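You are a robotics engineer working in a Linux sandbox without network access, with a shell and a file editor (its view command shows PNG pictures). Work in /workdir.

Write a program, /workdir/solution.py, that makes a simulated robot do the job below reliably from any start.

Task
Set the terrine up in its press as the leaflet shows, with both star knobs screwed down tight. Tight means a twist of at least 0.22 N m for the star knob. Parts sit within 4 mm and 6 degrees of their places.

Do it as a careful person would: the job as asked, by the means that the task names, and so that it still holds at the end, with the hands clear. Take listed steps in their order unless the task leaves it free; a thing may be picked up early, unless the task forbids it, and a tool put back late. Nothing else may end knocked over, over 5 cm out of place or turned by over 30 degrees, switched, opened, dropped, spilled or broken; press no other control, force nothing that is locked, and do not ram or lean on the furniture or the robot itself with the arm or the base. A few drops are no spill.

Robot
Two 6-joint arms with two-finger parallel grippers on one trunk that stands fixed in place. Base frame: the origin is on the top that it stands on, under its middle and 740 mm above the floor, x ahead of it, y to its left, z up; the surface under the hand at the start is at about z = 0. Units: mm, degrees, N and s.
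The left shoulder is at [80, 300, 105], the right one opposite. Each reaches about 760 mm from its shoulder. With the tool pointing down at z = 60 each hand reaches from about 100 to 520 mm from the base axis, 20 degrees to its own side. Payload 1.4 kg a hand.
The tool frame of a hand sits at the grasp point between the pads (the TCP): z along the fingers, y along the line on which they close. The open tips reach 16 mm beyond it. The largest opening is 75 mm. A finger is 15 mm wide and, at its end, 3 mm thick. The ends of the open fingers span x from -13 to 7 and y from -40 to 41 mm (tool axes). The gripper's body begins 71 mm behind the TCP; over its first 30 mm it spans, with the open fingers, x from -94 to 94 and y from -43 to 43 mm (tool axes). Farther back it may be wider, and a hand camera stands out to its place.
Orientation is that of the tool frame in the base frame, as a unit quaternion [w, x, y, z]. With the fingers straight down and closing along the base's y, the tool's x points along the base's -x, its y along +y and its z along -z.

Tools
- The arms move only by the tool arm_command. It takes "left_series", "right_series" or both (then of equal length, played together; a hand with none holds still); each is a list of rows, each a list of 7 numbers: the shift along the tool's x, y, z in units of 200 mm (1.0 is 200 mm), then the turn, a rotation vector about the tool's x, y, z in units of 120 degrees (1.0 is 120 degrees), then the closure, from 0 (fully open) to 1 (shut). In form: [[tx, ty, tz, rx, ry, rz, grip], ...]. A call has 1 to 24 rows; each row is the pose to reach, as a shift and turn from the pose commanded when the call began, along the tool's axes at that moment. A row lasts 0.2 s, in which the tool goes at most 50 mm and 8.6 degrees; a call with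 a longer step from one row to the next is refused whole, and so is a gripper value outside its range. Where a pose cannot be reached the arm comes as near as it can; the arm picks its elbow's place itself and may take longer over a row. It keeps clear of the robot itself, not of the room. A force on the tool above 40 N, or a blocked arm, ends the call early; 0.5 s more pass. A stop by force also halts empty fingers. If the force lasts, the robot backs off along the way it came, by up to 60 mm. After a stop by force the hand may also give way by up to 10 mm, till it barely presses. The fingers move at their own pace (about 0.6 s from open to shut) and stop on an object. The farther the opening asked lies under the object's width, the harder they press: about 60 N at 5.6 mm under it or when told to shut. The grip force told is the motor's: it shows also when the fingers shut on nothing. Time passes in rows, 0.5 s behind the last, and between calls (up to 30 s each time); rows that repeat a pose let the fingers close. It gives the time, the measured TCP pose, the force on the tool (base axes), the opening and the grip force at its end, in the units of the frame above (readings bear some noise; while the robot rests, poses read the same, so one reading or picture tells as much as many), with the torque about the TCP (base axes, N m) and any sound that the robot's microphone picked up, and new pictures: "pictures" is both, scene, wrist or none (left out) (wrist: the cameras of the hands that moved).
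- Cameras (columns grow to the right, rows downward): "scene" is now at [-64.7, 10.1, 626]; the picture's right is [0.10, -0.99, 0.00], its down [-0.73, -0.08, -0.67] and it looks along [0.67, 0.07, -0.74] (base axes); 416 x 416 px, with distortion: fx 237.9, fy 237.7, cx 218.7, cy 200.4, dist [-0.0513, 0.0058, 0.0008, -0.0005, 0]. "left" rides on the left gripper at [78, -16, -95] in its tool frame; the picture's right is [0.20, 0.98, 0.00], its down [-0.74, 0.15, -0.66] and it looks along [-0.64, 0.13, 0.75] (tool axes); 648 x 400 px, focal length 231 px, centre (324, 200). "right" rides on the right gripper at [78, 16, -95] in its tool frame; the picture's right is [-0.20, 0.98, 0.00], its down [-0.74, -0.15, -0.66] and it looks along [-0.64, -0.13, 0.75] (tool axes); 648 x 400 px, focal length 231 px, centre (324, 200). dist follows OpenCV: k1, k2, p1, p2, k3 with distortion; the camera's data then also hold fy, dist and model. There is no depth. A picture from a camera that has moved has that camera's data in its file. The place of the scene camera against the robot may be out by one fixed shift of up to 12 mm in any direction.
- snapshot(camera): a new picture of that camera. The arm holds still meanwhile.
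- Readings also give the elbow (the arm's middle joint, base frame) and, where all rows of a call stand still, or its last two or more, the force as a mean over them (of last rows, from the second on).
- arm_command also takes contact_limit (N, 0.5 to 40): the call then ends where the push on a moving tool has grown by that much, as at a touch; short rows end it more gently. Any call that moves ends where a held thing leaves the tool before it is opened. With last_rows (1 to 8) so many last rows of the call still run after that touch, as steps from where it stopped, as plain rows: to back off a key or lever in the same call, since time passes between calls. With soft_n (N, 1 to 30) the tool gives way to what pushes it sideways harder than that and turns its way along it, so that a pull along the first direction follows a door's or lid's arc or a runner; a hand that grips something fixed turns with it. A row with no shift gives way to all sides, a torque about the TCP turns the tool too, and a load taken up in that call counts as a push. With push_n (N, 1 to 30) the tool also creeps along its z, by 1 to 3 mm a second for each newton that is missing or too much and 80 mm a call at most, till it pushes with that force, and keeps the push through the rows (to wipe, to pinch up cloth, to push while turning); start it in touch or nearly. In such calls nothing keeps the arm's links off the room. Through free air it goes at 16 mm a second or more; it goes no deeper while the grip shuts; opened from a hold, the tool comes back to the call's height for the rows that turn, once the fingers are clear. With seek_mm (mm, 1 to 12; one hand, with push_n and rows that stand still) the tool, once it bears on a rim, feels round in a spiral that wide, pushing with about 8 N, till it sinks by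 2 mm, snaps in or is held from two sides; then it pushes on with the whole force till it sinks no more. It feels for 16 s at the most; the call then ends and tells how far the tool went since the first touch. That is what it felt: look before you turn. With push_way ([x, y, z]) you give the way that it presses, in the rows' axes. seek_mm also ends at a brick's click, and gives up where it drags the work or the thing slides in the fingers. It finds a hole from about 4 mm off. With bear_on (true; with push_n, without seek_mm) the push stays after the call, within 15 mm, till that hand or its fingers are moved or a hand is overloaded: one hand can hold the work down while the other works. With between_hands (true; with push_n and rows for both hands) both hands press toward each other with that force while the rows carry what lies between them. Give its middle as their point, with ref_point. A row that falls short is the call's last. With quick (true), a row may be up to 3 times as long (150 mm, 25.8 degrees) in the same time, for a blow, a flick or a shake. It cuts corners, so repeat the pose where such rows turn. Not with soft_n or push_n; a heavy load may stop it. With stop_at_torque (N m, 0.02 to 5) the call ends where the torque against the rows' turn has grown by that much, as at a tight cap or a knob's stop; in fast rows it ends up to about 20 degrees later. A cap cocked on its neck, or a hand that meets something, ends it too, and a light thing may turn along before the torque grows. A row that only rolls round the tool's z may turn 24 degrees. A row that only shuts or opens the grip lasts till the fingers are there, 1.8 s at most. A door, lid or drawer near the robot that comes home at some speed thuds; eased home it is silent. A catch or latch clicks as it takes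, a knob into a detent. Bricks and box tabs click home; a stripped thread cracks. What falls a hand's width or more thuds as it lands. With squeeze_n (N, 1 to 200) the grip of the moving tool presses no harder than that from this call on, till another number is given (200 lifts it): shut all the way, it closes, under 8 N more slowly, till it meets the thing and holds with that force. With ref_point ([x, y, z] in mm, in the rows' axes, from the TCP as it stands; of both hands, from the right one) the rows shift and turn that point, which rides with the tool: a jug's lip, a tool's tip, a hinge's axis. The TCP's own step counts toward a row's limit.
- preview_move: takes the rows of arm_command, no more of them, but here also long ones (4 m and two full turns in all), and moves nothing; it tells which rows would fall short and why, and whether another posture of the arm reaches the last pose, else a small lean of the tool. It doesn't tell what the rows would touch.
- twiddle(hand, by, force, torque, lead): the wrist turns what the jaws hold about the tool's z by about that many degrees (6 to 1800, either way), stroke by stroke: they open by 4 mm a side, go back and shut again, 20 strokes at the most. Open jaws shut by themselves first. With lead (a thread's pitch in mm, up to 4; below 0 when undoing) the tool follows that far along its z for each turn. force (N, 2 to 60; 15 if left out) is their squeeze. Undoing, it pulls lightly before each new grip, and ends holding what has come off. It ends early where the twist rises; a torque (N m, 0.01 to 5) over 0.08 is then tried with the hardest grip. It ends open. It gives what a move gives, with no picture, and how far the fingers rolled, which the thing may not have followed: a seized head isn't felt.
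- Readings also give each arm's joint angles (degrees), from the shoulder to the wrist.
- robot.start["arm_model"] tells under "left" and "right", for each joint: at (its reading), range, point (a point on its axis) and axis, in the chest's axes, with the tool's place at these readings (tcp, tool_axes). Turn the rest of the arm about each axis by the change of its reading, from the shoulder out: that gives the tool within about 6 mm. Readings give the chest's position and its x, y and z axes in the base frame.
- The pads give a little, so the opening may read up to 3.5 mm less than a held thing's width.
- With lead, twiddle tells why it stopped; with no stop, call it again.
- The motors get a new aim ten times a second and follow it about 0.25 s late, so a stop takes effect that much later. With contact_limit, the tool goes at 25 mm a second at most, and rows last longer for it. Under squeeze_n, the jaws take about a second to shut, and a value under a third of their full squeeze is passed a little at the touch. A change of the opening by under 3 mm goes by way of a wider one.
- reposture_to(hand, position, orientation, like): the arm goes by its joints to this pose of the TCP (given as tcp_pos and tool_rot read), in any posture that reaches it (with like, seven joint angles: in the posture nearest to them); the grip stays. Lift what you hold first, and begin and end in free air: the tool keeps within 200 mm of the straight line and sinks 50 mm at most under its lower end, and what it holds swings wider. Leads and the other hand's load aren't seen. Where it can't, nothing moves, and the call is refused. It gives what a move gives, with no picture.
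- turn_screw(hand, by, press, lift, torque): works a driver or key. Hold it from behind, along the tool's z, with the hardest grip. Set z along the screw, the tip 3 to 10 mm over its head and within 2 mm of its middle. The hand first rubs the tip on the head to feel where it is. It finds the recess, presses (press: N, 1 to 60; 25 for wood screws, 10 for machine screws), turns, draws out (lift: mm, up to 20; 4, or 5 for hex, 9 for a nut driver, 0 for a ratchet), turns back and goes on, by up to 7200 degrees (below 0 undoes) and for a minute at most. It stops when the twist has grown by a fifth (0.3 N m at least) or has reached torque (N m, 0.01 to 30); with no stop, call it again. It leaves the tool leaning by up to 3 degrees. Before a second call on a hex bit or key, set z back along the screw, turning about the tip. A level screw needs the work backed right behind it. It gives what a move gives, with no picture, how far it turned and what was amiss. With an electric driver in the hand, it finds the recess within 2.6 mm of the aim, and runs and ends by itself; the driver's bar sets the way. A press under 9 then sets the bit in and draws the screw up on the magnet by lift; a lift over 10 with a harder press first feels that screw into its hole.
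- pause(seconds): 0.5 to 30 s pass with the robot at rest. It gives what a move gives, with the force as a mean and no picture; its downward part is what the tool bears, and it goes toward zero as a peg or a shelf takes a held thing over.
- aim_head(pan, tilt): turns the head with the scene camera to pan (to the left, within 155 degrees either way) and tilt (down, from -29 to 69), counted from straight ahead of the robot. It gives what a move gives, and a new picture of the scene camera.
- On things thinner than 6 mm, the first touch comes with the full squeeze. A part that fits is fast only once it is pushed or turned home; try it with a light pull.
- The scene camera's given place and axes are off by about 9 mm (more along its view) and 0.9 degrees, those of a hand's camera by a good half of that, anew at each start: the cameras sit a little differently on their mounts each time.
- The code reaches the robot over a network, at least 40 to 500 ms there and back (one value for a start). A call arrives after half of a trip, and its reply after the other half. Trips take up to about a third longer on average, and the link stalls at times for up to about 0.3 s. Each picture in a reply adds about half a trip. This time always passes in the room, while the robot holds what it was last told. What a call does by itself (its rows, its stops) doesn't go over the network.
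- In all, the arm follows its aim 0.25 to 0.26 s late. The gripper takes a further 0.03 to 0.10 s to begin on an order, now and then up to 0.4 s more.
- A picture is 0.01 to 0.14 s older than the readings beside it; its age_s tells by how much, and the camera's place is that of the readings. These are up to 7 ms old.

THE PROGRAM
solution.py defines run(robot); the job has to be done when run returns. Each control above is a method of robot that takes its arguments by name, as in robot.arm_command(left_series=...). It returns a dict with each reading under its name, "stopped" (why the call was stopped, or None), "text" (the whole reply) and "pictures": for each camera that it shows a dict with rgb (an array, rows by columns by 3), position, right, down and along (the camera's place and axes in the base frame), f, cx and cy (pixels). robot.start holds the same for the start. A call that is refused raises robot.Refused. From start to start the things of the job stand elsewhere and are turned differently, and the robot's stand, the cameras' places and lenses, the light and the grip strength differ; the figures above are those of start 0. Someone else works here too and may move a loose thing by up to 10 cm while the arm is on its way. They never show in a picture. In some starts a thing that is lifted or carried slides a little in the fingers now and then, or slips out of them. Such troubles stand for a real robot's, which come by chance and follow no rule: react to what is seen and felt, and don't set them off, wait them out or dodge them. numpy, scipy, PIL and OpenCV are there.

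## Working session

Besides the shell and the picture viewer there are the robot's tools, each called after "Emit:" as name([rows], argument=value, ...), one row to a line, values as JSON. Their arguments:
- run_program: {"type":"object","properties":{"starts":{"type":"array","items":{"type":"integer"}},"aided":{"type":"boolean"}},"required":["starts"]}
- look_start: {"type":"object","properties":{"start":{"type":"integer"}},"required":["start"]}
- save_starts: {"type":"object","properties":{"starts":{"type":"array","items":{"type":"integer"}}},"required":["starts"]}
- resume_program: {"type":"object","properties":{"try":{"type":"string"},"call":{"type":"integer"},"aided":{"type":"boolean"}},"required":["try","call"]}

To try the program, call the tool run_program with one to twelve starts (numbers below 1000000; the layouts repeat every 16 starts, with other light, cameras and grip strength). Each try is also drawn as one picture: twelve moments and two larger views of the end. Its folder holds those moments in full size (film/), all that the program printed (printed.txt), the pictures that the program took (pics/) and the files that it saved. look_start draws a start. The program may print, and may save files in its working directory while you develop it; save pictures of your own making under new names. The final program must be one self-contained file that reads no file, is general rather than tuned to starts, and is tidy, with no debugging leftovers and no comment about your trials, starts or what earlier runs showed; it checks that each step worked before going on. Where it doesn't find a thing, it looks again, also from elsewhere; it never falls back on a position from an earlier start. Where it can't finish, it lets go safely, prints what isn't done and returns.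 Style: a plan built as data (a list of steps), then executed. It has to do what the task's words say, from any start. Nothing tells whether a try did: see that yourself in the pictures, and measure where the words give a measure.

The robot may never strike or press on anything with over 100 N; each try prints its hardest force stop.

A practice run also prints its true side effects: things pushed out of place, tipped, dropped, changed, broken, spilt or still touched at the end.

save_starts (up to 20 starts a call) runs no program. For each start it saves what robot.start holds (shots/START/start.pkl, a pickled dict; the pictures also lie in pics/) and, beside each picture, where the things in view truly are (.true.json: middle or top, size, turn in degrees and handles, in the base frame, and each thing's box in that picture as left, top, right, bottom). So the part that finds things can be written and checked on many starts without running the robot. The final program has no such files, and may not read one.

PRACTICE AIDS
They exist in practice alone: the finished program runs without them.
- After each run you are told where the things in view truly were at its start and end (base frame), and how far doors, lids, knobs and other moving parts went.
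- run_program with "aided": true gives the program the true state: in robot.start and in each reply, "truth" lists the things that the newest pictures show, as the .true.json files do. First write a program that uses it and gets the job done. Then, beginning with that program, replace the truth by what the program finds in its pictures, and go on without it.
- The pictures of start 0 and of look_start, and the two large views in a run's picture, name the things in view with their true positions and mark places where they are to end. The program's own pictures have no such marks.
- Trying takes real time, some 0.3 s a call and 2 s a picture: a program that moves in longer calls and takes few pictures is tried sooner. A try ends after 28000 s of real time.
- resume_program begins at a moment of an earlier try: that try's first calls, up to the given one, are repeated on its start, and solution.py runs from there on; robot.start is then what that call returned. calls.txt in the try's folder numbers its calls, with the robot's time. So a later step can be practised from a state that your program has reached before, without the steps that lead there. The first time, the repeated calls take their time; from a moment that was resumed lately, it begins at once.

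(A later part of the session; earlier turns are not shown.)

```bash
cd /workdir; cat src/e_arm.py src/f_room.py
```

```text
# ---------------------------------------------------------------- the robot

WIDEST = 75.0
# An arm's errors: the joints' zero points, their passing wobble, the camera's mount and the arm's foot.
ZEROS, WOBBLE, MOUNT, FOOT = slice(0, 6), slice(6, 12), slice(12, 18), slice(18, 24)
WOBBLE_SIZE = np.array([0.15, 0.13, 0.16, 0.22, 0.16, 0.16])
ARM_ERROR_SIZE = np.r_[1, 1, 1.2, 2.4, 2.2, 2.2, WOBBLE_SIZE, 5, 5, 6, 0.45, 0.45, 0.45, 3, 3, 2, 0.3, 0.3, 0.01]
HEAD_ERROR_SIZE = np.array([6, 6, 9, 0.7, 0.7, 0.7])


class Head:
    """The scene camera."""

    def __init__(self, robot, belief):
        self.robot, self.errors = robot, np.zeros(6)
        self.slot = belief.enlist(self, HEAD_ERROR_SIZE)
        self.wood = wood_colour(robot.start["pictures"]["scene"]["rgb"])

    def correct(self, change):
        self.errors += change

    def camera(self, picture, change=NO_CHANGE):
        return picture.pose @ twist(self.errors + change[..., self.slot])

    def snap(self, pan, tilt):
        return Picture(self.robot.aim_head(pan=pan, tilt=tilt)["pictures"]["scene"], self.wood)


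class Arm:
    """One arm: where it truly is, and moves that make up for its joints' friction and sag."""

    def __init__(self, robot, belief, name):
        self.robot, self.belief, self.name, self.side = robot, belief, name, SIDES[name]
        self.slot = belief.enlist(self, ARM_ERROR_SIZE)
        self.unlearn()
        self.wood = wood_colour(robot.start["pictures"][name]["rgb"])
        self.load, self.grasp, self.push, self.opening, self.q = None, None, None, WIDEST, None
        self.read(robot.start)
        self.aim, self.bend, self.opened, self.adrift = self.q, np.zeros(6), WIDEST, False
        self.fingers, self.mounts, self.barred = Thing(belief, "fingers"), [], []
        self.note_mount(robot.start["pictures"][name])

    @property
    def parked(self):
        return abs(self.q - PARKED).max() < 5

    def correct(self, change):
        self.errors += change

    def unlearn(self):
        self.errors = np.r_[np.zeros(21), 0.4 * self.side, -0.6, 0]
        self.belief.fade(self.slot, 0, ARM_ERROR_SIZE)

    def wobble(self, keep):
        """The joints' passing errors change; this share of them stays."""
        self.errors[WOBBLE] *= keep
        self.belief.fade(self.slot[WOBBLE], keep, WOBBLE_SIZE)

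    def foot(self, errors):
        return shoulder(self.side) @ twist(errors[..., FOOT]) @ inv(shoulder(self.side))

    def links(self, q, change=NO_CHANGE):
        errors = self.errors + change[..., self.slot]
        foot = self.foot(errors)
        return [foot @ link for link in links(self.side, q + errors[..., ZEROS] + errors[..., WOBBLE])]

    def tool(self, q):
        """The true pose of the tool when the joints read q."""
        return self.links(q)[2]

    def place(self, change=NO_CHANGE):
        return self.links(self.q, change)[2]

    def solve(self, tool):
        """What the joints read when the tool truly has this pose."""
        return backward(self.side, inv(self.foot(self.errors)) @ tool) - self.errors[ZEROS] - self.errors[WOBBLE]

    def posture(self, tool):
        """Like solve, but the tool leans outward, about its load, where the wrist's limit asks for that."""
        q = self.solve(tool)
        for _ in range(3):
            excess = np.clip(q[..., 3] - HIGHEST[3] + 1, 0, 20)
            pivot = frame(np.eye(3), (tool @ self.load.pose if self.load else tool)[..., :3, 3])
            pivot = pivot @ turn(Z, -self.side * q[..., 0])
            tool = pivot @ turn(Y, -excess / 1.35) @ inv(pivot) @ tool
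            q = self.solve(tool)
        return q

    def note_mount(self, data):
        """Works out where on the tool the pictures' data put the camera."""
        self.mounts.append(put(inv(forward(self.side, self.q)), np.array([data["position"]]))[0])
        self.mount = frame(lens(self.side)[:3, :3], np.median(self.mounts, 0))

    def lens(self, change=NO_CHANGE):
        return self.mount @ twist((self.errors + change[..., self.slot])[..., MOUNT])

    def camera(self, picture, change=NO_CHANGE):
        return self.links(picture.joints, change)[2] @ self.lens(change)

    def balls(self, q, opening, load=None):
        """The centres and radii of balls round the arm, hand and load."""
        forearm, wrist, tool = self.links(q)
        groups = [(tool, hand_balls(self.side, opening)), (wrist, WRIST_BALLS), (forearm, FOREARM_BALLS)]
        if load:
            groups.append((tool @ load.pose, load.shape.balls() - (0, 0, 0, FINE)))
        return (np.concatenate([put(pose, balls[:, :3]) for pose, balls in groups], -2),
                np.concatenate([balls[:, 3] for _, balls in groups]))

    def hulls(self):
        """Sets of points whose hulls hold the arm."""
        forearm, wrist, tool = self.links(self.q)
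        joints = [shift(z=-70) @ shoulder(self.side), shoulder(self.side), forearm, wrist @ shift(z=74),
                  tool @ shift(-20, 0, -110), tool @ shift(-10, 0, -20)]
        balls = [joint[:3, 3] + radius * BALL for joint, radius in zip(joints, (55, 55, 60, 75, 115, 50))]
        return [np.vstack(pair) for pair in zip(balls, balls[1:])]

    def sag(self, q):
        """How far each joint is bent by the load's weight or, with the load set down, by the push."""
        burden = -self.push if self.push is not None else self.load.part.weight if self.load else 0
        middle = self.load.pose @ shift(z=self.load.shape.height / 2) if self.load else np.eye(4)
        heights = (forward(self.side, q + np.vstack([np.eye(6), np.zeros(6)]) * 0.01) @ middle)[:, 2, 3]
        return burden * (heights[:6] - heights[6]) / np.radians(10) / STIFFNESS

    def read(self, reply):
        joints = np.array(reply[self.name + "_joint angles"])[[0, 1, 3, 4, 5, 6]]
        told = Rotation.from_quat(np.roll(reply[self.name + "_tool_rot"], -1))
        rotation = Rotation.concatenate([told, Rotation.from_matrix(forward(self.side, joints)[:3, :3])]).mean()
        q = backward(self.side, frame(rotation.as_matrix(), reply[self.name + "_tcp_pos"]))
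        if self.q is not None:
            way = abs(q - self.q).max()
            self.wobble(np.exp(-way / 25 - min(way, 0.5) / 4))
        self.q, self.width, self.reply = q, reply[self.name + "_gripper_width"], reply

    def command(self, aims, **options):
        """Plays the joint angles as rows; a new opening of the fingers comes first."""
        if self.opening != self.opened:
            aims, self.opened = [self.aim, *aims], self.opening
        for first in range(0, len(aims), 24):
            some = np.array(aims[first:first + 24])
            rows = untwist(inv(forward(self.side, self.aim)) @ forward(self.side, some)) / np.repeat([200, 120], 3)
            rows = np.c_[rows.round(7), np.full(len(rows), 1 - self.opening / WIDEST)].tolist()
            try:
                reply = self.robot.arm_command(**{self.name + "_series": rows}, **options)
            except self.robot.Refused as refusal:
                raise Trouble(f"the {self.name} arm refused a move: {refusal}") from None
            self.read(reply)
            self.aim = some[-1]
            if reply["stopped"] or "out of reach" in reply["text"]:
                self.aim, self.bend = self.q, np.zeros(6)
                if not reply["stopped"]:
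                    self.barred.append(self.q)
                elif "left the tool" in reply["stopped"]:
                    self.drop()
                raise Trouble(f"the {self.name} arm stopped: {reply['stopped'] or 'out of reach'}")

    def take_aim(self):
        """A stop leaves open what the robot is aiming at; a move to a given pose settles that.  For free air only."""
        tool = forward(self.side, self.aim)
        with suppress(self.robot.Refused):
            self.read(self.robot.reposture_to(
                hand=self.name, position=tool[:3, 3].tolist(), like=np.insert(self.aim, 2, 0).tolist(),
                orientation=np.roll(Rotation.from_matrix(tool[:3, :3]).as_quat(), 1).tolist()))
        self.adrift = False

    def follow(self, path, pace, steady=False, **options):
        """Goes through joint angles, at most pace mm a row, with each joint's aim ahead by its deadband.

        With steady, what the joints lag beyond their deadband now is made up for as well.
        """
        gap = self.aim - self.q - self.bend
        lead = np.clip(gap, -deadband(self.q), deadband(self.q))
        bias, q, aims = (gap - lead) * steady, self.q, [self.aim]
        for goal in path:
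            lead, self.bend = np.clip(lead + 5 * (goal - q), -deadband(goal), deadband(goal)), self.sag(goal)
            aim = np.clip(goal + lead + bias + self.bend, LOWEST - (1, 1, 5, 1, 1, 0), HIGHEST + (1, 1, 1, 1, 1, 0))
            poses = forward(self.side, np.linspace(aims[-1], aim, 9))
            steps = 8 * untwist(inv(poses[:-1]) @ poses[1:])
            count = max(norm(steps[:, :3], axis=1).max() / pace, abs(aim - aims[-1]).max() / 12,
                        norm(steps[:, 3:], axis=1).max() / min(8, 2 + pace / 4))
            aims += list(np.linspace(aims[-1], aim, int(count) + 2)[1:])
            q = goal
        easing = [aims[-1] + (aims[-2] - aims[-1]) * rest for rest in (0.45, 0.15, 0.03, 0)]
        self.command(aims[1:-1] + easing, **options)

    def trace(self, tools, pace, steady=False, **options):
        """Goes through true poses."""
        path = self.posture(tools)
        if leeway(path).min() < -3:
            raise Trouble(f"the {self.name} arm cannot reach that far")
        self.follow(path, pace, steady, **options)

    def glide(self, goal, pace=10, steady=False):
        """Goes straight to a true pose."""
        way = untwist(inv(self.place()) @ goal)
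        count = 1 + int(max(norm(way[:3]) / pace, norm(way[3:]) / 5))
        self.trace(self.place() @ twist(np.outer(np.arange(1, count + 1) / count, way)), pace * 2, steady)

    def settle(self, goal, within, tries):
        """Goes to a true pose in free air and closes in on it."""
        goal = self.tool(self.posture(goal))
        for attempt in range(tries):
            miss = self.place()[:3, 3] - goal[:3, 3]
            if norm(miss * (1, 1, 0.35)) < within and norm(untwist(inv(goal) @ self.place())[3:]) < 0.7 * within:
                return
            self.glide(goal, steady=attempt > 0)

    def grip(self, opening, squeeze=200):
        self.opening = opening
        self.command([self.aim] * 2, squeeze_n=squeeze)

    def holds(self):
        """Whether the fingers are as far apart as the grasp makes them."""
        return max(self.grasp.grip.width - 5, 1) < self.width < self.grasp.grip.width + 4

    def check_slide(self):
        slide = self.grasp.hold @ self.load.pose
        if norm(slide[:3, 3]) > 16 or tilt_of(slide) > 13:
            raise Trouble(f"the {self.load.kind} has slid in the fingers")

    def overhang(self):
        """How far the finger tips seem to stand out below the load."""
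        return max(0, -put(inv(self.load.pose), FINGER_TIP)[:, 2].min())

    def drop(self):
        """Notes that the load is gone."""
        if self.load:
            self.load.forget()
        self.load = None

    def lower_load(self):
        """Goes straight down till the load rests on something, so that it can be let go."""
        with suppress(Trouble):
            self.trace(shift(z=-np.arange(3, self.place()[2, 3] + 3, 3)) @ self.place(), 5, contact_limit=12)
        self.drop()

    def relax(self):
        """Stops pushing or pulling on whatever the hand touches."""
        self.push, self.bend = None, np.zeros(6)
        self.command(np.linspace(self.aim, self.q, 4)[1:])

    def snap(self):
        picture = Picture(self.robot.snapshot(camera=self.name)["pictures"][self.name], self.wood)
        self.note_mount(picture.data)
        self.q = picture.joints = backward(self.side, picture.pose @ inv(self.mount))
        back = inv(self.lens())
        for finger, corners in product(ENDS, FINGER_HULLS):
            picture.cover(put(back, (corners + (0, self.width / 2, 0)) * (1, finger, 1)), 3)
        picture.cover(put(back, PALM_HULL), 3)
        return picture

    def see_fingers(self):
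        """Learns how the camera sits on the hand from a picture of the empty fingers."""
        picture, self.fingers.shape = self.snap(), Fingers(self.side, self.width)
        picture.covered[:] = 0
        self.belief.assume(self.fingers, np.eye(4), (0.2, 0.1, 0.2, 0.1, 0.1, 0.1), self)
        self.belief.observe(self, picture, self.fingers)


# ---------------------------------------------------------------- keeping clear

FREE = 45.0  # a clearance that is as good as any
CELL = 4.0
MAP = np.stack(np.meshgrid(np.arange(-60, 800, CELL), np.arange(-800, 800, CELL), 0, indexing="ij"), -1)[:, :, 0]
CLUTTER_HEIGHT = 100.0  # how tall unknown things are taken to be
POLE = Shape([prism(48, 48, 48, 0, 25), prism(30, 30, 30, 0, 560)], [(circle(1), 0, DARK, FAR)])
ARM_FOOT = Shape([prism(38, 100, 10, 0, 6), prism(50, 50, 50, 0, 150)], [(circle(1), 0, DARK, FAR)])
ARM_POST = Shape([prism(75, 75, 75, 0, 460)], [(circle(1), 0, DARK, FAR)])


class Room:
    """The obstacles, and ways between them."""

    def __init__(self, things):
        self.things, self.clutter = things, np.full(MAP.shape[:2], 200.0)

    def note_clutter(self, taken):
        """Takes in on which cells of the map something unknown stands."""
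        self.clutter = CELL * (ndimage.distance_transform_edt(~taken) - ndimage.distance_transform_edt(taken))

    def clutter_gaps(self, points, radii):
        """The gaps to the unknown things.  Their height is a guess, so they are shunned but never bar the way."""
        cells = np.clip(((points - MAP[0, 0])[..., :2] / CELL).round().astype(int), 0, np.array(MAP.shape[:2]) - 1)
        beside = self.clutter[cells[..., 0], cells[..., 1]] + points[..., 2] / 6
        gaps = np.maximum(beside, points[..., 2] - CLUTTER_HEIGHT) - radii
        return np.maximum(gaps, np.clip(6.5 + gaps / 15, 3.5, 7))

    def clearance(self, arm, points, radii, skip=(), table=True):
        """The least gap between a set of balls and the room, for each set."""
        flat = points.reshape(-1, 3)
        gaps = np.minimum(flat[:, 2] if table else np.inf, np.full(len(flat), 200.0))
        solids = [(thing.shape, thing.place()) for thing in self.things
                  if (thing.found or thing.kind == "press") and not thing.held and thing not in skip]
        solids += [(POLE, np.eye(4)), (ARM_FOOT, shift(60, 300 * arm.side)), (ARM_POST, shift(50, -310 * arm.side))]
        for shape, pose in solids:
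            local = put(inv(pose), flat)
            near = (abs(local - (0, 0, shape.height / 2)) < np.r_[shape.half, shape.height / 2] + 80).all(1)
            gaps[near] = np.minimum(gaps[near], shape.distance(local[near]))
        gaps = np.minimum(gaps.reshape(points.shape[:-1]) - radii, self.clutter_gaps(points, radii))
        return np.minimum(gaps.min(-1), FREE)

    def gaps(self, arm, q, opening, load=None, skip=()):
        return self.clearance(arm, *arm.balls(q, opening, load), skip)

    def rate(self, arm, tools, opening, skip, give, slack=0):
        """The cost of each row of tool poses: infinite out of reach or in collision, high close to either.

        give tells for each pose of a row by how much it may ask for more than the wrist's limit.
        Postures at which the arm has once fallen short are shunned.
        """
        q = arm.solve(tools)
        room = leeway(q - np.outer(give, np.eye(6)[3])).min(-1) + slack
        cost, able = np.full(room.shape, np.inf), room > 2.5
        if able.any():
            gap = self.gaps(arm, q[able], opening, skip=skip).min(-1) + slack
            cost[able] = np.where(gap > 3, 60 / np.maximum(gap, 3) + 40 / room[able], np.inf)
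        for barred in arm.barred:
            cost += 30 * (abs(q - barred).max(-1) < 15).any(-1)
        return cost + 0.5 * np.maximum(q[..., 3].max(-1) - HIGHEST[3], 0)

    def leg_costs(self, arm, starts, goals, floor):
        """The cost of going straight, by the joints, from each start to its goal."""
        starts, goals = np.broadcast_arrays(starts, goals)
        sweep = (abs(goals - starts) * (8, 8, 6, 4, 3, 2.5)).max(-1)
        q = np.linspace(starts, goals, 3 + int(sweep.max() / 18))
        points, radii = arm.balls(q, max(arm.width, arm.opening), arm.load)
        gaps = self.clearance(arm, points, radii)
        pain = 1 + 25 * (1 - gaps / FREE) ** 3
        if arm.load:
            pain += (tilt_of(arm.tool(q) @ arm.load.pose) / arm.load.part.lean) ** 2
        steps = norm(np.diff(points, axis=0), axis=-1).max(-1)
        cost = ((pain[1:] + pain[:-1]) / 2 * steps).sum(0)
        return np.where((gaps.min(0) < floor) | (leeway(q[1:-1]).min(0) < -2), np.inf, cost)

    def way_points(self, arm, q, spread, floor):
        """Postures above or inward of q that can be reached straight from it, with the cost of that."""
        count = 30
        raised = shift(*(RANDOM.normal(size=(2, count)) * 25 * spread), RANDOM.uniform(15, 130, count)) @ arm.tool(q)
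        bends = RANDOM.uniform((-8, -35, -20, -22, -8, -15), (8, 3, 20, 8, 8, 15), (count, 6)) * spread
        bends[:, 3] -= bends[:, 1] + bends[:, 2]
        posts = np.vstack([arm.solve(raised), q + bends, np.r_[q[0], READY[1:5], q[5]]])
        posts = np.vstack([q, posts[leeway(posts) > 1]])
        costs = self.leg_costs(arm, q, posts, floor)
        merit = costs + 25 * (FREE - self.gaps(arm, posts, max(arm.width, arm.opening), arm.load))
        merit -= 2 * np.minimum(arm.tool(posts)[:, 2, 3], 230) * RANDOM.uniform(0, 3, len(posts))
        best = np.r_[0, 1 + np.argsort(merit[1:])[:6]]
        return posts[best], costs[best]

    def travel(self, arm, goal):
        """Takes the arm to the joint angles of the goal, slowly where it is close to something."""
        opening, corners = max(arm.width, arm.opening), None
        floor = min(6, self.gaps(arm, np.array([arm.q, goal]), opening, arm.load).min() - 1.5)
        for spread in (1, 1, 1.5, 1.5, 2, 2, 2.5, 2.5):
            (outs, out_costs), (ins, in_costs) = (self.way_points(arm, q, spread, floor) for q in (arm.q, goal))
            costs = out_costs[:, None] + self.leg_costs(arm, outs[:, None], ins, floor) + in_costs
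            if np.isfinite(costs.min()):
                i, j = np.unravel_index(costs.argmin(), costs.shape)
                corners = [arm.q, outs[i], ins[j], goal]
                break
        if corners is None:
            raise Trouble(f"no free way for the {arm.name} arm")
        fine = np.vstack([np.linspace(a, b, 2 + int(abs(b - a).max() * 3)) for a, b in zip(corners, corners[1:])])
        points, radii = arm.balls(fine, opening, arm.load)
        gaps = ndimage.minimum_filter1d(self.clearance(arm, points, radii), 15)
        pace = np.clip(gaps * 0.9, 8, 30 if arm.load else 40)
        rows = np.r_[0, np.cumsum(norm(np.diff(points, axis=0), axis=-1).max(-1) / pace[1:])]
        marks = np.searchsorted(rows, np.linspace(0, rows[-1], 2 + int(rows[-1]))[1:-1])
        arm.follow(np.vstack([fine[marks], goal]), 44)
```

```bash
cd /workdir; cat src/g_planner.py src/h_survey.py
```

```text
# ---------------------------------------------------------------- choosing how to take a part

# A grip: the point (x, y) between the pads, the height of the finger tips, the direction of the tool,
# the width of what is gripped, the opening to come with, and how much less it is liked than the best one.
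Grip = namedtuple("Grip", "x y height yaw width opening cost")
# A part: its weight in N, how far it may lean when carried, how many turns leave it the same, its grips,
# how far the tool may be tilted, how far the fingers may be rolled against its sides when they take it,
# and the share of its edges that a good view from near shows.
Part = namedtuple("Part", "weight lean turns grips tilt rolls match")
PARTS = {
    "tray": Part(1.0, 15, 2, [Grip(x, s * 41.25, 5.5, 0, 2.5, 28, abs(x) / 4) for s in ENDS for x in (0, -20, 20)],
                 48, (0, -5, 5), 0.57),
    "mould": Part(4.6, 10, 2, [Grip(x, 0, 28, 0, 56, 75, abs(x) / 2) for x in (0, -12, 12, -24, 24)],
                  48, (0, -6, 6, -12, 12, -18, 18, -24, 24, -30, 30), 0.62),
    "plate": Part(0.8, 20, 2, [Grip(x, 0, 14, 0, 14, 44, abs(x) / 3) for x in (0, -7, 7)]
                  + [Grip(0, 0, 20, 90, 36, 52, 10)], 48, (0, -6, 6, -12, 12), 0.53),
    "block": Part(0.2, 15, 24, [Grip(x, 0, 14, 0, 25, 56, 2 * abs(x)) for x in (0, -5, 5)], 78, (0,), 0.68),
    "bar": Part(2.4, 12, 2, [Grip(0, 0, 1, 0, 28, 46, 0)], 36, (0, -4, 4, -8, 8, -12, 12), 0.6),
    "knob": Part(0.2, 15, 5, [Grip(2, 0, 7, yaw, 40, 68, 0) for yaw in (90, 270)], 42, (0,), 0.5),
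}
STROKE, FIRST_STROKE = 72, 90  # how far a knob is turned at a time
Grasps = namedtuple("Grasps", "grips reaches holds costs")
Choice = namedtuple("Choice", "cost arm grip reach hold")
NO_CHOICE = Choice(np.inf, None, None, None, None)


def turns(count):
    return turn(Z, np.arange(count) * 360 / count)


def backed(tool, far):
    """The tool drawn back along its fingers and up."""
    return shift(z=0.45 * far) @ tool @ shift(z=-0.65 * far)


def grasps(kind):
    """For each way to take a part: its grip, the tool's pose on it before and after lifting, and a cost."""
    part, found = PARTS[kind], []
    for grip, roll, tilt in product(part.grips, part.rolls, range(-part.tilt, part.tilt + 1, 6)):
        hold = turn(Z, grip.yaw) @ turn(Y, -tilt) @ DOWN
        pad = put(hold, np.array([(-3.0, 0, 4)]))[0]
        hold[:3, 3] = grip.x - pad[0], grip.y - pad[1], grip.height - put(hold, FINGER_TIP)[:, 2].min()
        pivot = shift(grip.x, grip.y, grip.height + 4) @ turn(Z, grip.yaw)
        reach = pivot @ turn(X, roll) @ inv(pivot) @ hold
        reach[2, 3] += max(0, 1 + grip.opening / 2 * abs(np.sin(np.radians(roll))) - grip.height)
        balls = hand_balls(1, grip.opening)
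        if (SHAPES[kind].distance(put(reach, balls[:, :3])) - balls[:, 3]).min() > FINE:
            flat_view = max(0, 1 - (hold @ lens(1))[2, 3] / 90)
            found.append((grip, reach, hold, grip.cost + (tilt / 17) ** 2 + 1.8 * abs(roll) + 25 * flat_view))
    grips, *rest = zip(*found)
    return Grasps(grips, *map(np.array, rest))


class Planner:
    """Picks arms, grasps and places to stand."""

    def __init__(self, room, arms):
        self.room, self.arms, self.whim = room, arms, 0.0
        self.grasps = {kind: grasps(kind) for kind in PARTS}

    def viewpoints(self, arm, centre, count):
        """Postures, far apart, from which the hand's camera sees a point above the fingers."""
        draw = RANDOM.uniform((-180, -55, -30, -0.4, -0.55, 220), (180, 20, 30, 0.4, -0.3, 360), (4000, 6)).T
        tools = turn(Z, draw[0]) @ turn(Y, draw[1]) @ turn(X, draw[2]) @ DOWN
        rays = np.c_[draw[3], draw[4], np.ones(4000)]
        rays *= (draw[5] / norm(rays, axis=1))[:, None]
        tools[:, :3, 3] = centre - put(tools @ arm.lens(), rays[:, None])[:, 0]
        q = arm.solve(tools)
        q = q[(leeway(q) > 6) & (tools[:, 2, 3] > 110) & (abs(q[:, 0]) < 100) & (q[:, 1] > -35)][:300]
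        q = q[self.room.gaps(arm, q, WIDEST) >= 40] if len(q) else q
        if not len(q):
            return []
        chosen = [q[norm(q - arm.q, axis=1).argmin()]]
        while len(chosen) < count:
            apart = np.min([norm((q - other) * (1, 1.5, 1.5, 1.5, 1.5, 0.4), axis=1) for other in chosen], 0)
            chosen.append(q[np.argsort(apart)[int(0.9 * len(q))]])
        return chosen

    def best_ways(self, arm, thing, ways, stages, openings, slack=0):
        """For each grasp: its least cost and the turn of the part that gives it.

        Each stage of the move holds tool poses, by grasp and turn, and their give.
        """
        poses, give = zip(*stages)
        tools, openings = np.stack(poses, 2), np.array(openings)
        cost = np.empty(tools.shape[:2])
        for opening in set(openings):
            some = openings == opening
            cost[some] = self.room.rate(arm, tools[some], opening, [thing], give, slack)
        cost += RANDOM.uniform(0, self.whim, cost.shape)
        return cost.min(1), ways[cost.argmin(1)]

    def taking(self, arm, thing, grips, reaches):
        ways = turns(thing.part.turns)
        tools = thing.place() @ ways @ reaches[:, None]
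        stages = [(tools, 0), (shift(z=25) @ tools, 7), (backed(tools, 65), 18)]
        return self.best_ways(arm, thing, ways, stages, [grip.opening for grip in grips])

    def giving(self, arm, thing, pose, entry, grips, holds, slack=0):
        screwed = thing.kind == "knob" and entry > 0
        ways = turns(40 if screwed else thing.part.turns)
        tools = [pose @ turn(Z, -angle) @ ways @ holds[:, None] for angle in range(0, 1 + screwed * FIRST_STROKE, 45)]
        stages = [(tool, 0) for tool in tools] + [(backed(tools[-1], 40), 18)]
        stages.append((shift(z=entry + 14) @ tools[0], 12 if thing.kind == "bar" else 5))
        return self.best_ways(arm, thing, ways, stages, [min(grip.width + 14, WIDEST) for grip in grips], slack)

    def choose(self, thing, goal, entry):
        """The best way to carry a thing to a goal in one go."""
        (grips, reaches, holds, costs), best = self.grasps[thing.kind], NO_CHOICE
        for arm in self.arms:
            taking, ways = self.taking(arm, thing, grips, reaches)
            able = np.flatnonzero(np.isfinite(taking))
            if len(able):
                total = (costs + taking)[able] + 3 * arm.parked
                total += self.giving(arm, thing, goal, entry, [grips[i] for i in able], holds[able])[0]
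                i = able[total.argmin()]
                if total.min() < best.cost:
                    best = Choice(total.min(), arm, grips[i], ways[i] @ reaches[i], ways[i] @ holds[i])
        return best

    def turning(self, knob):
        """The best way to work a knob that is on its stud."""
        (grips, reaches, _, costs), ways, best = self.grasps[knob.kind], turns(knob.part.turns), NO_CHOICE
        tools = [knob.place() @ turn(Z, -share * STROKE) @ ways @ reaches[:, None] for share in (0, 0.5, 1)]
        stages = [(tool, 0) for tool in tools] + [(backed(tools[0], 40), 18)]
        for arm in self.arms:
            cost, way = self.best_ways(arm, knob, ways, stages, [56] * len(grips))
            cost += costs + 8 * arm.parked
            i = cost.argmin()
            if cost[i] < best.cost:
                best = Choice(cost[i], arm, grips[i], way[i] @ reaches[i], None)
        return best

    def free_spots(self, thing):
        """Poses on the table at which a thing would stand clear of everything else."""
        yaws = np.arange(0, 180, 15) if thing.part.turns == 2 else np.zeros(1)
        x, y, yaw = np.meshgrid(np.arange(150, 500, 30), np.arange(-480, 500, 30), yaws)
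        spots = shift(x.ravel(), y.ravel()) @ turn(Z, yaw.ravel())
        balls = thing.shape.balls()
        points = put(spots, balls[:, :3])
        gaps = np.min([self.room.clearance(arm, points, balls[:, 3], [thing], table=False) for arm in self.arms], 0)
        return RANDOM.permutation(spots[gaps > 18])[:500]

    def spot_costs(self, arm, thing, spots, grips, holds, costs):
        """For each spot: the least cost of having the thing there in one of the best of these grasps."""
        total = np.full(len(spots), np.inf)
        for i in np.argsort(costs)[:10]:
            if np.isfinite(costs[i]):
                tools = spots[:, None] @ turns(min(thing.part.turns, 8)) @ holds[i]
                stages = np.stack([tools, backed(tools, 65)], 2)
                cost = self.room.rate(arm, stages, grips[i].opening, [thing], (0, 18))
                total = np.minimum(total, costs[i] + cost.min(1))
        return total + norm(spots[:, :2, 3] - thing.place()[:2, 3], axis=1) / 200

    def relay(self, thing, goal, entry):
        """A spot on the table to which one grasp takes a thing, and from which another takes it to its goal."""
        (grips, reaches, holds, costs), spots = self.grasps[thing.kind], self.free_spots(thing)
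        there = onward = np.full(len(spots), np.inf)
        for arm in self.arms:
            taking = costs + self.taking(arm, thing, grips, reaches)[0]
            giving = costs + self.giving(arm, thing, goal, entry, grips, holds)[0]
            there = np.minimum(there, self.spot_costs(arm, thing, spots, grips, holds, taking))
            onward = np.minimum(onward, self.spot_costs(arm, thing, spots, grips, holds, giving))
        return min(zip(there + onward, spots), key=lambda pair: pair[0], default=(np.inf, None))

    def resting_place(self, arm):
        """A spot on the table for what an arm holds."""
        spots = shift(z=arm.overhang()) @ self.free_spots(arm.load)
        costs = self.spot_costs(arm, arm.load, spots, [arm.grasp.grip], [inv(arm.load.pose)], [0])
        if not np.isfinite(costs).any():
            raise Trouble(f"there is no room to put the {arm.load.kind} down")
        return spots[costs.argmin()]


# ---------------------------------------------------------------- finding things

FLAT = np.array([6, 6, 0.1, 0.1, 0.1, 4])
LEANING = np.array([8, 8, 7, 7, 7, 4])  # a part that has fallen may lie on the edge of something,
PROPPED, PROP_ANGLE = np.array([10, 10, 4, 5, 5, 13]), 20  # or with one end high up on it
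# How a thing shows from above: its tint, its half sizes and the heights between which it is that wide;
# how far off a patch may put it, how many such patches are tried, its pose when it rests like that,
# what such a find starts behind by, and what it loses each time that a close look does not bear it out.
# The first look of a kind is the usual one; the others are only tried after trouble with such a part.
Look = namedtuple("Look", "tint a b heights error count rest handicap penalty", defaults=(FLAT, 5, np.eye(4), 0, 0.12))


def flat_or_leaning(tint, a, b, high):
    raised = a * np.sin(np.radians(PROP_ANGLE))
    rests = [(LEANING, 5, shift(z=10))] + [(PROPPED, 3, shift(z=raised) @ turn(Y, s * PROP_ANGLE)) for s in ENDS]
    return [Look(tint, a, b, (0, high))] + [
        Look(tint, a, b, rest[2, 3] + (0, high), error, count, rest, 0.08) for error, count, rest in rests]


LOOKS = {
    "leaflet": [Look(LIGHT, 215, 20, (0,), np.array([15, 15, 3, 0.6, 0.6, 4]), 16)],
    "press": [Look(LIGHT, 135, 58, (0, 10))],
    "tray": flat_or_leaning(LIGHT, 95, 42, 20),
    "mould": flat_or_leaning(ORANGE, 80, 28, 60),
    "plate": flat_or_leaning(LIGHT, 75, 23, 9),
    "bar": flat_or_leaning(LIGHT, 133, 14, 12),
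    "block": [Look(BLUE, 12, 12, (0, 40), penalty=0.3)] + [
        Look(BLUE, 20, 12, (4, 20), FLAT * (1, 1, 1, 1, 1, 4), 3, shift(-20 * s, 0, 12.2) @ turn(Y, 90 * s), 0.45)
        for s in ENDS],
    "knob": [Look(DARK, 19, 19, (11, 24), FLAT * (1, 1, 1, 1, 1, 6))],
}
Find = namedtuple("Find", "merit pose error carrier eye picture")
SURE, LIKELY = 1.27, 1.1  # merits of a find: how well it fills its stencil plus the share of its edges seen
ASKEW = np.array([0, 0, 3, 3, 3, 0])  # how a part may sit on the press
HUNCH = 0.65  # stands in for the stencil where a thing is looked for at a given place


def stencil(look, yaw):
    """Weights that add up a footprint and take off what lies along its four sides."""
    margin = 9 + look.a / 10
    marks = CELL * np.arange(-(half := int((np.hypot(look.a, look.b) + margin) / CELL) + 1), half + 1)
    spots = abs(np.stack(np.meshgrid(marks, marks, indexing="ij"), -1) @ turn(Z, yaw)[:2, :2]) - (look.a, look.b)
    within, beyond = ramp(spots, 0, -CELL), ramp(spots, 1, 1 + CELL) * ramp(spots, margin + CELL, margin)
    inside, ends, sides = within.prod(-1), beyond[..., 0] * within[..., 1], within[..., 0] * beyond[..., 1]
    return inside / inside.sum() - ends / ends.sum() / 2 - sides / sides.sum() / 2


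def from_above(picture, camera, image, height):
    """An image of the picture's size, redrawn on the map at some height; what is not in view is nan."""
    points = put(inv(camera), MAP + (0, 0, height))
    pixels = picture.project(points)
    return np.where(picture.shows(pixels) & (points[..., 2] > 30), pick(image.astype(np.float32), pixels), np.nan)


def patches(picture, camera, look):
    """How well, and where on the table, patches have the tint and outline of a thing; y points off the camera."""
    tinted = likeness(picture.image, look.tint)
    solid = np.nan_to_num(np.min([from_above(picture, camera, tinted, z) for z in look.heights], 0), nan=0.4)
    yaws = np.arange(0, 180, 5 if look.a > 50 else 15) if look.a > look.b else [0]
    scores = np.array([cv2.filter2D(solid, -1, stencil(look, yaw)) for yaw in yaws])
    best = scores.max(0) + RANDOM.uniform(0, 1e-4, solid.shape)
    peaks = np.argwhere((best == ndimage.maximum_filter(best, 9)) & (best > 0.3))
    found = []
    for i, j in sorted(peaks, key=lambda cell: -best[tuple(cell)])[:look.count]:
        spot = shift(*MAP[i, j]) @ turn(Z, yaws[scores[:, i, j].argmax()])
        found.append((best[i, j], spot @ turn(Z, 180 * (put(inv(spot), camera[None, :3, 3])[0, 1] > 0))))
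    return found


class Finder:
    """Looks for things in views, which are pairs of a camera and its picture."""

    def __init__(self, belief, room):
        self.belief, self.room, self.hunches, self.refuted, self.troubled = belief, room, [], [], set()
        self.leaflets = [Thing(belief, "leaflet") for _ in range(3)]

    @property
    def missing(self):
        return [thing for thing in self.room.things if not thing.found]

    def others(self, thing):
        return [other for other in self.room.things if other.known and other is not thing]

    def taken(self, thing, pose):
        """Whether a pose would put a thing into the middle of another; on the press only its twin counts."""
        middle = put(pose, np.array([(*thing.shape.prisms[0, :2], max(6, thing.shape.height / 5))]))
        return any(other.shape.distance(put(inv(other.place()), middle))[0] < 4
                   for other in self.others(thing) if pose[2, 3] < 8 or other.kind == thing.kind)

    def doubts(self, thing, pose):
        """How often a close look has not shown such a thing there, standing or lying like that."""
        return sum(kind == thing.kind and norm(other[:3, 3] - pose[:3, 3]) < 25 and tilt_of(inv(other) @ pose) < 45
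                   for kind, other in self.refuted)

    def search(self, thing, views):
        """Fits a thing's edges to every patch that looks like it, and to every hunch."""
        looks = LOOKS[thing.kind] if thing.kind in self.troubled else LOOKS[thing.kind][:1]
        for eye, picture in views:
            camera = eye.camera(picture)
            others = [(other.shape, inv(camera) @ other.place()) for other in self.others(thing)]
            guesses = [(score - look.handicap, spot @ look.rest, look.error, None)
                       for look in looks for score, spot in patches(picture, camera, look)]
            guesses += [(HUNCH, pose, looks[0].error + ASKEW * bool(carrier or tilt_of(pose) > 1), carrier)
                        for kind, pose, carrier in self.hunches if kind == thing.kind]
            for score, pose, error, carrier in guesses:
                within_reach = np.hypot(pose[0, 3] - 60, abs(pose[1, 3]) - 300) < 700
                if (within_reach or not thing.part) and not self.taken(thing, pose):
                    fit = Sighting(picture, thing.shape, inv(camera) @ pose, scatter(pose, error), others).fit()
                    if fit and fit.length > 20:
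                        pose = pose @ twist(fit.offset)
                        merit = score + fit.support - looks[0].penalty * self.doubts(thing, pose)
                        yield Find(merit, pose, error, carrier, eye, picture)

    def adopt(self, thing, finds, least):
        """Takes the best find as a thing's pose, if it has that much merit, and tells whether it has."""
        finds = [find for find in finds if find.merit > least and not self.taken(thing, find.pose)]
        if finds:
            _, pose, error, carrier, eye, picture = max(finds, key=lambda find: find.merit)
            if thing.kind == "press" and pose[:3, 0] @ thing.pose[:3, 0] < 0:
                pose = pose @ turn(Z, 180)
            if carrier:
                self.belief.assume(thing, inv(carrier.place()) @ pose, 4 * ON_TABLE + ASKEW, carrier)
            else:
                self.belief.assume(thing, pose, np.maximum(error, (50, 50, 0.1, 0.1, 0.1, 30)))
                forecast = Forecast(self.belief, lambda change: inv(eye.camera(picture, change)) @ thing.place(change))
                forecast.learn(np.zeros(6), np.linalg.inv(thing.scatter((3, 3, 99, 99, 99, 3))))
        return bool(finds)

    def measure(self, thing, views):
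        return [self.belief.observe(eye, picture, thing, self.others(thing)) for eye, picture in views]

    def find_leaflets(self, views):
        """Adds the leaflets that stand about to the obstacles, once."""
        finds = list(self.search(self.leaflets[0], views)) if self.leaflets else []
        while self.leaflets:
            leaflet = self.leaflets.pop()
            if self.adopt(leaflet, finds, SURE):
                self.room.things.append(leaflet)

    def review(self, views):
        """Checks the press, and keeps only a hunch of each loose part, since someone may have moved it."""
        for thing in self.room.things:
            if thing.kind == "press" and thing.found:
                seen = self.measure(thing, views)
                if False in seen and True not in seen:
                    thing.forget()
            elif thing.part and thing.found and not thing.carrier:
                self.hunches.append((thing.kind, thing.place(), None))
                thing.forget()

    def scan(self, views, least):
        for thing in self.missing:
            if self.adopt(thing, self.search(thing, views), least):
                self.measure(thing, views)

    def foreign(self, picture, camera):
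        """The map of what is neither bare table nor a known thing, in one picture."""
        red, green, blue = np.moveaxis(np.log(cv2.GaussianBlur(picture.image, (0, 0), 0.8) + 0.03), -1, 0)
        bare = (abs(red - green) < 0.1) & (blue - green > -0.25) & (blue - red < 0.13) & (green > -1.1)
        picture = copy(picture)
        picture.covered = picture.covered.copy()
        solids = [(thing.shape, thing.place()) for thing in self.room.things if thing.known]
        for shape, pose in solids + [(POLE, np.eye(4))] + [(ARM_FOOT, shift(60, 300 * s)) for s in ENDS]:
            for corners in shape.corners.reshape(-1, 8, 3):
                picture.cover(put(inv(camera) @ pose, corners), 5)
        return from_above(picture, camera, ~bare, 0)

    def map_clutter(self, views):
        maps = [self.foreign(picture, eye.camera(picture)) for eye, picture in views]
        taken = np.nan_to_num(np.fmin.reduce(maps)) > 0.5
        taken = ndimage.binary_closing(ndimage.binary_opening(taken, iterations=2), iterations=3)
        self.room.note_clutter(ndimage.binary_fill_holes(taken))
```

```bash
cd /workdir; sed -n 1,300p src/i_job.py
```

```text
# ---------------------------------------------------------------- the job

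# A step: what is done with which part; the part beneath it and how much of its play in that one may be used;
# its place on the press; and how far above that place it begins to slide in.
Step = namedtuple("Step", "action kind base play x height entry")
PLAN = [
    Step("place", "tray", "press", 0, 0, 11, 8),
    Step("place", "mould", "tray", 1, 0, 15, 16),
    Step("place", "plate", "mould", (0.8, 0.2), 0, 60, 15),
    Step("place", "block", "plate", 1.2, -RING_X, 70, 7.5),
    Step("place", "block", "plate", 1.2, RING_X, 70, 7.5),
    Step("place", "bar", "press", 0, 0, 110, 24),
    Step("fasten", "knob", "press", 0, -STUD_X, 130, 4),
    Step("fasten", "knob", "press", 0, STUD_X, 130, 4),
]
TRIES = 10
HEAD_VIEWS, MORE_HEAD_VIEWS = ((0, 52), (32, 52), (-32, 52)), ((0, 69), (60, 55), (-60, 55))
HAND_VIEWS = ((520, 80), (500, 380), (230, 120))  # the points that the left hand looks at, and mirrored the right
# How a part may come to lie otherwise in the fingers: it slides, it swings, or it was gripped far from its middle.
SLIDE, SWING, OFF_MIDDLE = np.array([(3, 0.3, 5, 1.5, 6, 1), (6, 0.3, 6, 1.5, 18, 1), (40, 0.3, 2, 1, 2, 0.5)])
PITCH, TIGHT_HEIGHT = 1.25, 122.0
STROKES = 34  # so many are enough to run a knob down
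STIFF_TORQUE = 0.19  # N m that the wrist reads when a knob begins to bear on the bar
TIGHT_TORQUE = 0.38  # N m beyond the free-running reading; 0.22 are asked for
LIGHT_SQUEEZE = 10  # N, so that the fingers slip on a knob before they can drag the press round


class Descent:
    """Lowers what an arm holds to a goal; goal() tells the latest idea of that pose."""

    def __init__(self, planner, arm, goal, entry):
        self.arm, self.thing, self.goal, self.entry, self.aside = arm, arm.load, goal, entry, np.eye(4)
        cost, ways = planner.giving(arm, self.thing, goal(), entry, [arm.grasp.grip], inv(self.thing.pose)[None], 3)
        if not np.isfinite(cost[0]):
            raise Trouble(f"the {self.thing.kind} cannot be set down as it is held")
        self.way = ways[0]
        self.errors = RANDOM.normal(size=(400, 3)) * (1.6, 1.6, 0.7 * (self.thing.part.turns == 2))
        self.odds = np.ones(len(self.errors))

    def tool(self, height, motion=np.eye(4)):
        return shift(z=height) @ self.goal() @ self.aside @ motion @ self.way @ inv(self.thing.pose)

    def offset(self):
        return inv(self.goal()) @ self.thing.place() @ inv(self.way)

    def height(self):
        return self.offset()[2, 3]

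    def beside(self):
        return norm(self.offset()[:2, 3]) > 7

    def wiggle(self, height):
        phase = np.radians(np.arange(1, 25) * 30)
        size = 4.5 * abs(np.sin(phase / 4)) ** 0.5
        sway = size * np.sin(1.5 * phase) * 30 / max(self.thing.shape.half[0], 75)
        self.arm.trace(self.tool(height, shift(size * np.cos(phase), size * np.sin(phase)) @ turn(Z, sway)), 20)

    def step_aside(self, tried):
        """Aims at where the opening likeliest is, now that it has not been found at this offset."""
        def fits(first, second):
            x, y, yaw = np.moveaxis(abs(first - second), -1, 0)
            return np.maximum(x, y + np.radians(yaw) * self.thing.shape.half[0]) < 1.4

        self.odds[fits(self.errors, np.r_[tried[:2, 3], yaw_of(tried)])] *= 0.1
        x, y, yaw = self.errors[(fits(self.errors[:, None], self.errors) @ self.odds).argmax()]
        self.aside = shift(x, y) @ turn(Z, yaw)

    def sinks(self):
        """Tries to slide the part home, and tells whether it went."""
        arm, inside, home = self.arm, self.entry - 3.5, min(self.entry / 2, 4)
        arm.glide(self.tool(max(self.entry - 7, 0)), 3)
        self.tried = self.offset()
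        if self.height() > inside:
            self.wiggle(self.entry - 5)
        if self.height() > inside + 1 or self.beside():
            return False
        if self.height() > 6:
            arm.glide(self.tool(2), 3)
        arm.push = 1.5
        arm.glide(self.tool(-1), 3)
        if self.height() > home:
            self.wiggle(-1)
        return self.height() < home and not self.beside()

    def bites(self):
        """Tries to start a knob on its thread, and tells whether it then withstands a light pull."""
        arm = self.arm
        arm.glide(self.tool(2), 3)
        self.tried, arm.push = self.offset(), 2
        self.wiggle(0)
        arm.trace(self.tool(-1, turn(Z, np.linspace(0, -FIRST_STROKE, 16)[1:])), 30)
        low, arm.push = self.height(), None
        arm.glide(self.tool(low + 6, turn(Z, -FIRST_STROKE)), 3)
        return self.height() < low + 2.5


class Job:
    def __init__(self, robot):
        self.belief = Belief()
        self.head = Head(robot, self.belief)
        self.arms = [Arm(robot, self.belief, name) for name in SIDES]
        self.things = [Thing(self.belief, kind) for kind in ["press"] + [step.kind for step in PLAN]]
        self.press, self.room = self.things[0], Room(self.things)
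        self.planner, self.finder = Planner(self.room, self.arms), Finder(self.belief, self.room)
        self.calibrated, self.done = set(), {}

    # ---- looking

    def first(self, kind):
        return next(thing for thing in self.things if thing.kind == kind)

    def unused(self, kind):
        """The parts of a kind that no step is done with; one that has got onto the press goes before the others."""
        parts = [thing for thing in self.things
                 if thing.kind == kind and thing.known and thing not in self.done.values()]
        return [thing for thing in parts if thing.place()[2, 3] > 30] or parts

    def look(self, arm, *things, least=LEAST_SUPPORT, slides=(SLIDE, SWING)):
        """Takes a picture and measures the things in it.  Tells of each whether it is there, or None."""
        picture, seen = arm.snap(), []
        for thing in things:
            others = [other for other in self.finder.others(thing)
                      if norm(other.place()[:2, 3] - thing.place()[:2, 3]) < 330]
            if thing.held:
                drifts = slides
                self.belief.doubt(thing, SLIDE / 8)
            elif thing.carrier or thing is self.press:
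                drifts = [ON_TABLE * (2 if thing.carrier else 4)]
            else:
                drifts = [ON_TABLE * 8] + [LEANING] * bool(self.finder.doubts(thing, thing.place()))
            seen.append(self.belief.observe(arm, picture, thing, others, drifts, least))
        return seen

    def lose(self, thing, why="is not where it was thought to be"):
        """Gives up an idea of where a thing is, so that it is looked for again."""
        self.finder.refuted.append((thing.kind, thing.place()))
        thing.forget()
        raise Trouble(f"the {thing.kind} {why}")

    def head_views(self, aims):
        pictures = [self.head.snap(pan, tilt) for pan, tilt in aims]
        for picture, arm in product(pictures, self.arms):
            for hull in arm.hulls():
                picture.cover(put(inv(self.head.camera(picture)), hull), 1)
        return [(self.head, picture) for picture in pictures]

    def further_views(self):
        """Yields views from ever other places: the head's first, then the hands'."""
        yield self.head_views(MORE_HEAD_VIEWS)
        if self.press.known and not any(arm.load for arm in self.arms):
            for arm in self.arms:
                self.call(arm)
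                for centre in [self.press.place()[:3, 3] + (0, 0, 60)] + [(x, y * arm.side, 0) for x, y in HAND_VIEWS]:
                    for q in self.planner.viewpoints(arm, centre, 2):
                        self.room.travel(arm, q)
                        yield [(arm, arm.snap())]

    def survey(self, step):
        """Finds the things afresh.  The part of the step may also have got onto the press."""
        for arm in self.arms:
            self.park(arm)
        finder, overview, further = self.finder, self.head_views(HEAD_VIEWS), self.further_views()
        finder.hunches = [(step.kind, shift(z=height) @ self.seat(step), self.press)
                          for height in (0, step.entry) if self.press.known]
        finder.find_leaflets(overview)
        finder.review(overview)
        finder.scan(overview, SURE)
        finder.map_clutter(overview)
        views = list(overview)
        while finder.missing and (more := next(further, None)):
            finder.scan(more, SURE)
            views += more
        finder.scan(views, LIKELY)
        finder.map_clutter(overview)
        if not self.press.known:
            raise Trouble("the press is not to be seen")

    def inspect(self, thing):
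        """Measures a part on the press afresh, from two sides."""
        arm, seen = self.call_any(), []
        self.belief.doubt(thing, ON_TABLE + ASKEW / 2)
        for q in self.planner.viewpoints(arm, thing.place()[:3, 3], 2):
            self.room.travel(arm, q)
            seen += self.look(arm, self.press, thing)[1:]
        if True not in seen:
            self.lose(thing)

    def calibrate(self, arm):
        """Learns the camera's mount from the fingers, and the joints' errors from views of the press.

        A misfit in the first picture would mislead all later ones, so each picture is tried as the first.
        """
        def learn(order):
            self.belief.restore(naive)
            supports = []
            for picture in order:
                self.belief.observe(arm, picture, self.press, self.finder.others(self.press))
                supports.append(self.press.support)
                arm.wobble(0)
            return np.array(supports), self.belief.backup()

        pictures = []
        arm.unlearn()
        self.belief.doubt(self.press, ON_TABLE)
        for q in self.planner.viewpoints(arm, self.press.place()[:3, 3] + (0, 0, 30), 7):
            self.room.travel(arm, q)
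            if not pictures:
                arm.see_fingers()
                naive = self.belief.backup()
            pictures.append(arm.snap())
            supports, best = max((learn(pictures[i:] + pictures[:i]) for i in range(len(pictures))),
                                 key=lambda outcome: outcome[0].sum())
            self.belief.restore(best)
            if (supports > 0.47).sum() >= 4:
                self.calibrated.add(arm)
                return
        self.lose(self.press)

    # ---- moving

    def park(self, arm):
        """Takes an arm out of the way; with a load it only swings outward."""
        if arm.load:
            self.room.travel(arm, np.r_[-50, READY[1:]])
        elif not arm.parked:
            self.room.travel(arm, np.r_[arm.q[0], READY[1:]])
            arm.follow([PARKED], 44)

    def call(self, arm):
        """Makes room for an arm and brings it out; the first time, its errors are measured."""
        for other in self.arms:
            if other is not arm:
                self.park(other)
        if arm.parked:
            arm.follow([READY], 44)
        elif arm.adrift:
            self.room.travel(arm, np.r_[np.clip(arm.q[0], -120, 120), READY[1:]])
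        if arm.adrift:
            arm.take_aim()
        if arm not in self.calibrated:
            self.calibrate(arm)

    def call_any(self):
        """Calls the arm that is out already, or else the one nearer to the press."""
        arm = min(self.arms, key=lambda arm: (arm.parked, -arm.side * self.press.place()[1, 3]))
        self.call(arm)
        return arm

    def withdraw(self, arm, far):
        """Draws a hand back, or lifts its load, in a way that is within its reach."""
        ways = [backed(arm.place(), far), arm.place() @ shift(z=-far)] * (not arm.load)
        for goal in ways + [shift(z=far) @ arm.place(), shift(z=far / 2) @ arm.place()]:
            if leeway(arm.posture(goal)) > -2:
                return arm.glide(goal, 6 if arm.load else 8)

    def approach(self, thing, choice, far):
        """Brings the open fingers round a thing, measuring it on the way."""
        arm, before = choice.arm, thing.place()
        self.call(arm)
        arm.grasp, arm.opening = choice, choice.grip.opening
        self.room.travel(arm, arm.posture(backed(thing.place() @ choice.reach, far)))
        # A part that lies otherwise than is thought may still show many of its edges.
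        wary = self.finder.doubts(thing, before) < 2 and not thing.carrier
        for distance in (32, 8):
            least = (thing.part.match if distance > 8 else thing.support - 0.22) if wary else 0
            if self.look(arm, thing, least=max(least, LEAST_SUPPORT)) != [True]:
                self.lose(thing)
            moved = untwist(inv(before) @ thing.place())
            if distance > 8 and (norm(moved[:3]) > 14 or norm(moved[3:]) > 10):
                raise Trouble(f"the {thing.kind} lies otherwise than was thought")
            arm.glide(backed(thing.place() @ choice.reach, distance))
        arm.settle(thing.place() @ choice.reach, 1.2, 3)

    def take(self, thing, choice):
        """Grips a thing and lifts it."""
        arm = choice.arm
        self.approach(thing, choice, 65)
        off = untwist(inv(arm.place()) @ thing.place() @ choice.reach)
        arm.grip(0)
        if not arm.holds():
            arm.grip(choice.grip.opening)
            self.lose(thing)
        meant = twist(off * (1, 0, 1, 0, 1, 0)) @ inv(choice.hold)
        self.belief.assume(thing, meant, (1.2, 0.4, 1.2, 0.8, 1.2, 0.6), arm)
        arm.load = thing
        self.withdraw(arm, 25)
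        self.check_load(arm, slides=(SLIDE, SWING, OFF_MIDDLE))
        if thing.support < NO_SUPPORT:
            raise Trouble(f"the {thing.kind} is not held as was meant")
        arm.check_slide()

    def check_load(self, arm, *marks, **options):
        """Measures the load in the fingers, and the marks beneath it."""
        if not arm.holds():
            arm.drop()
            raise Trouble("the part has slipped out of the fingers")
        return self.look(arm, *marks, arm.load, **options)[:-1]
```

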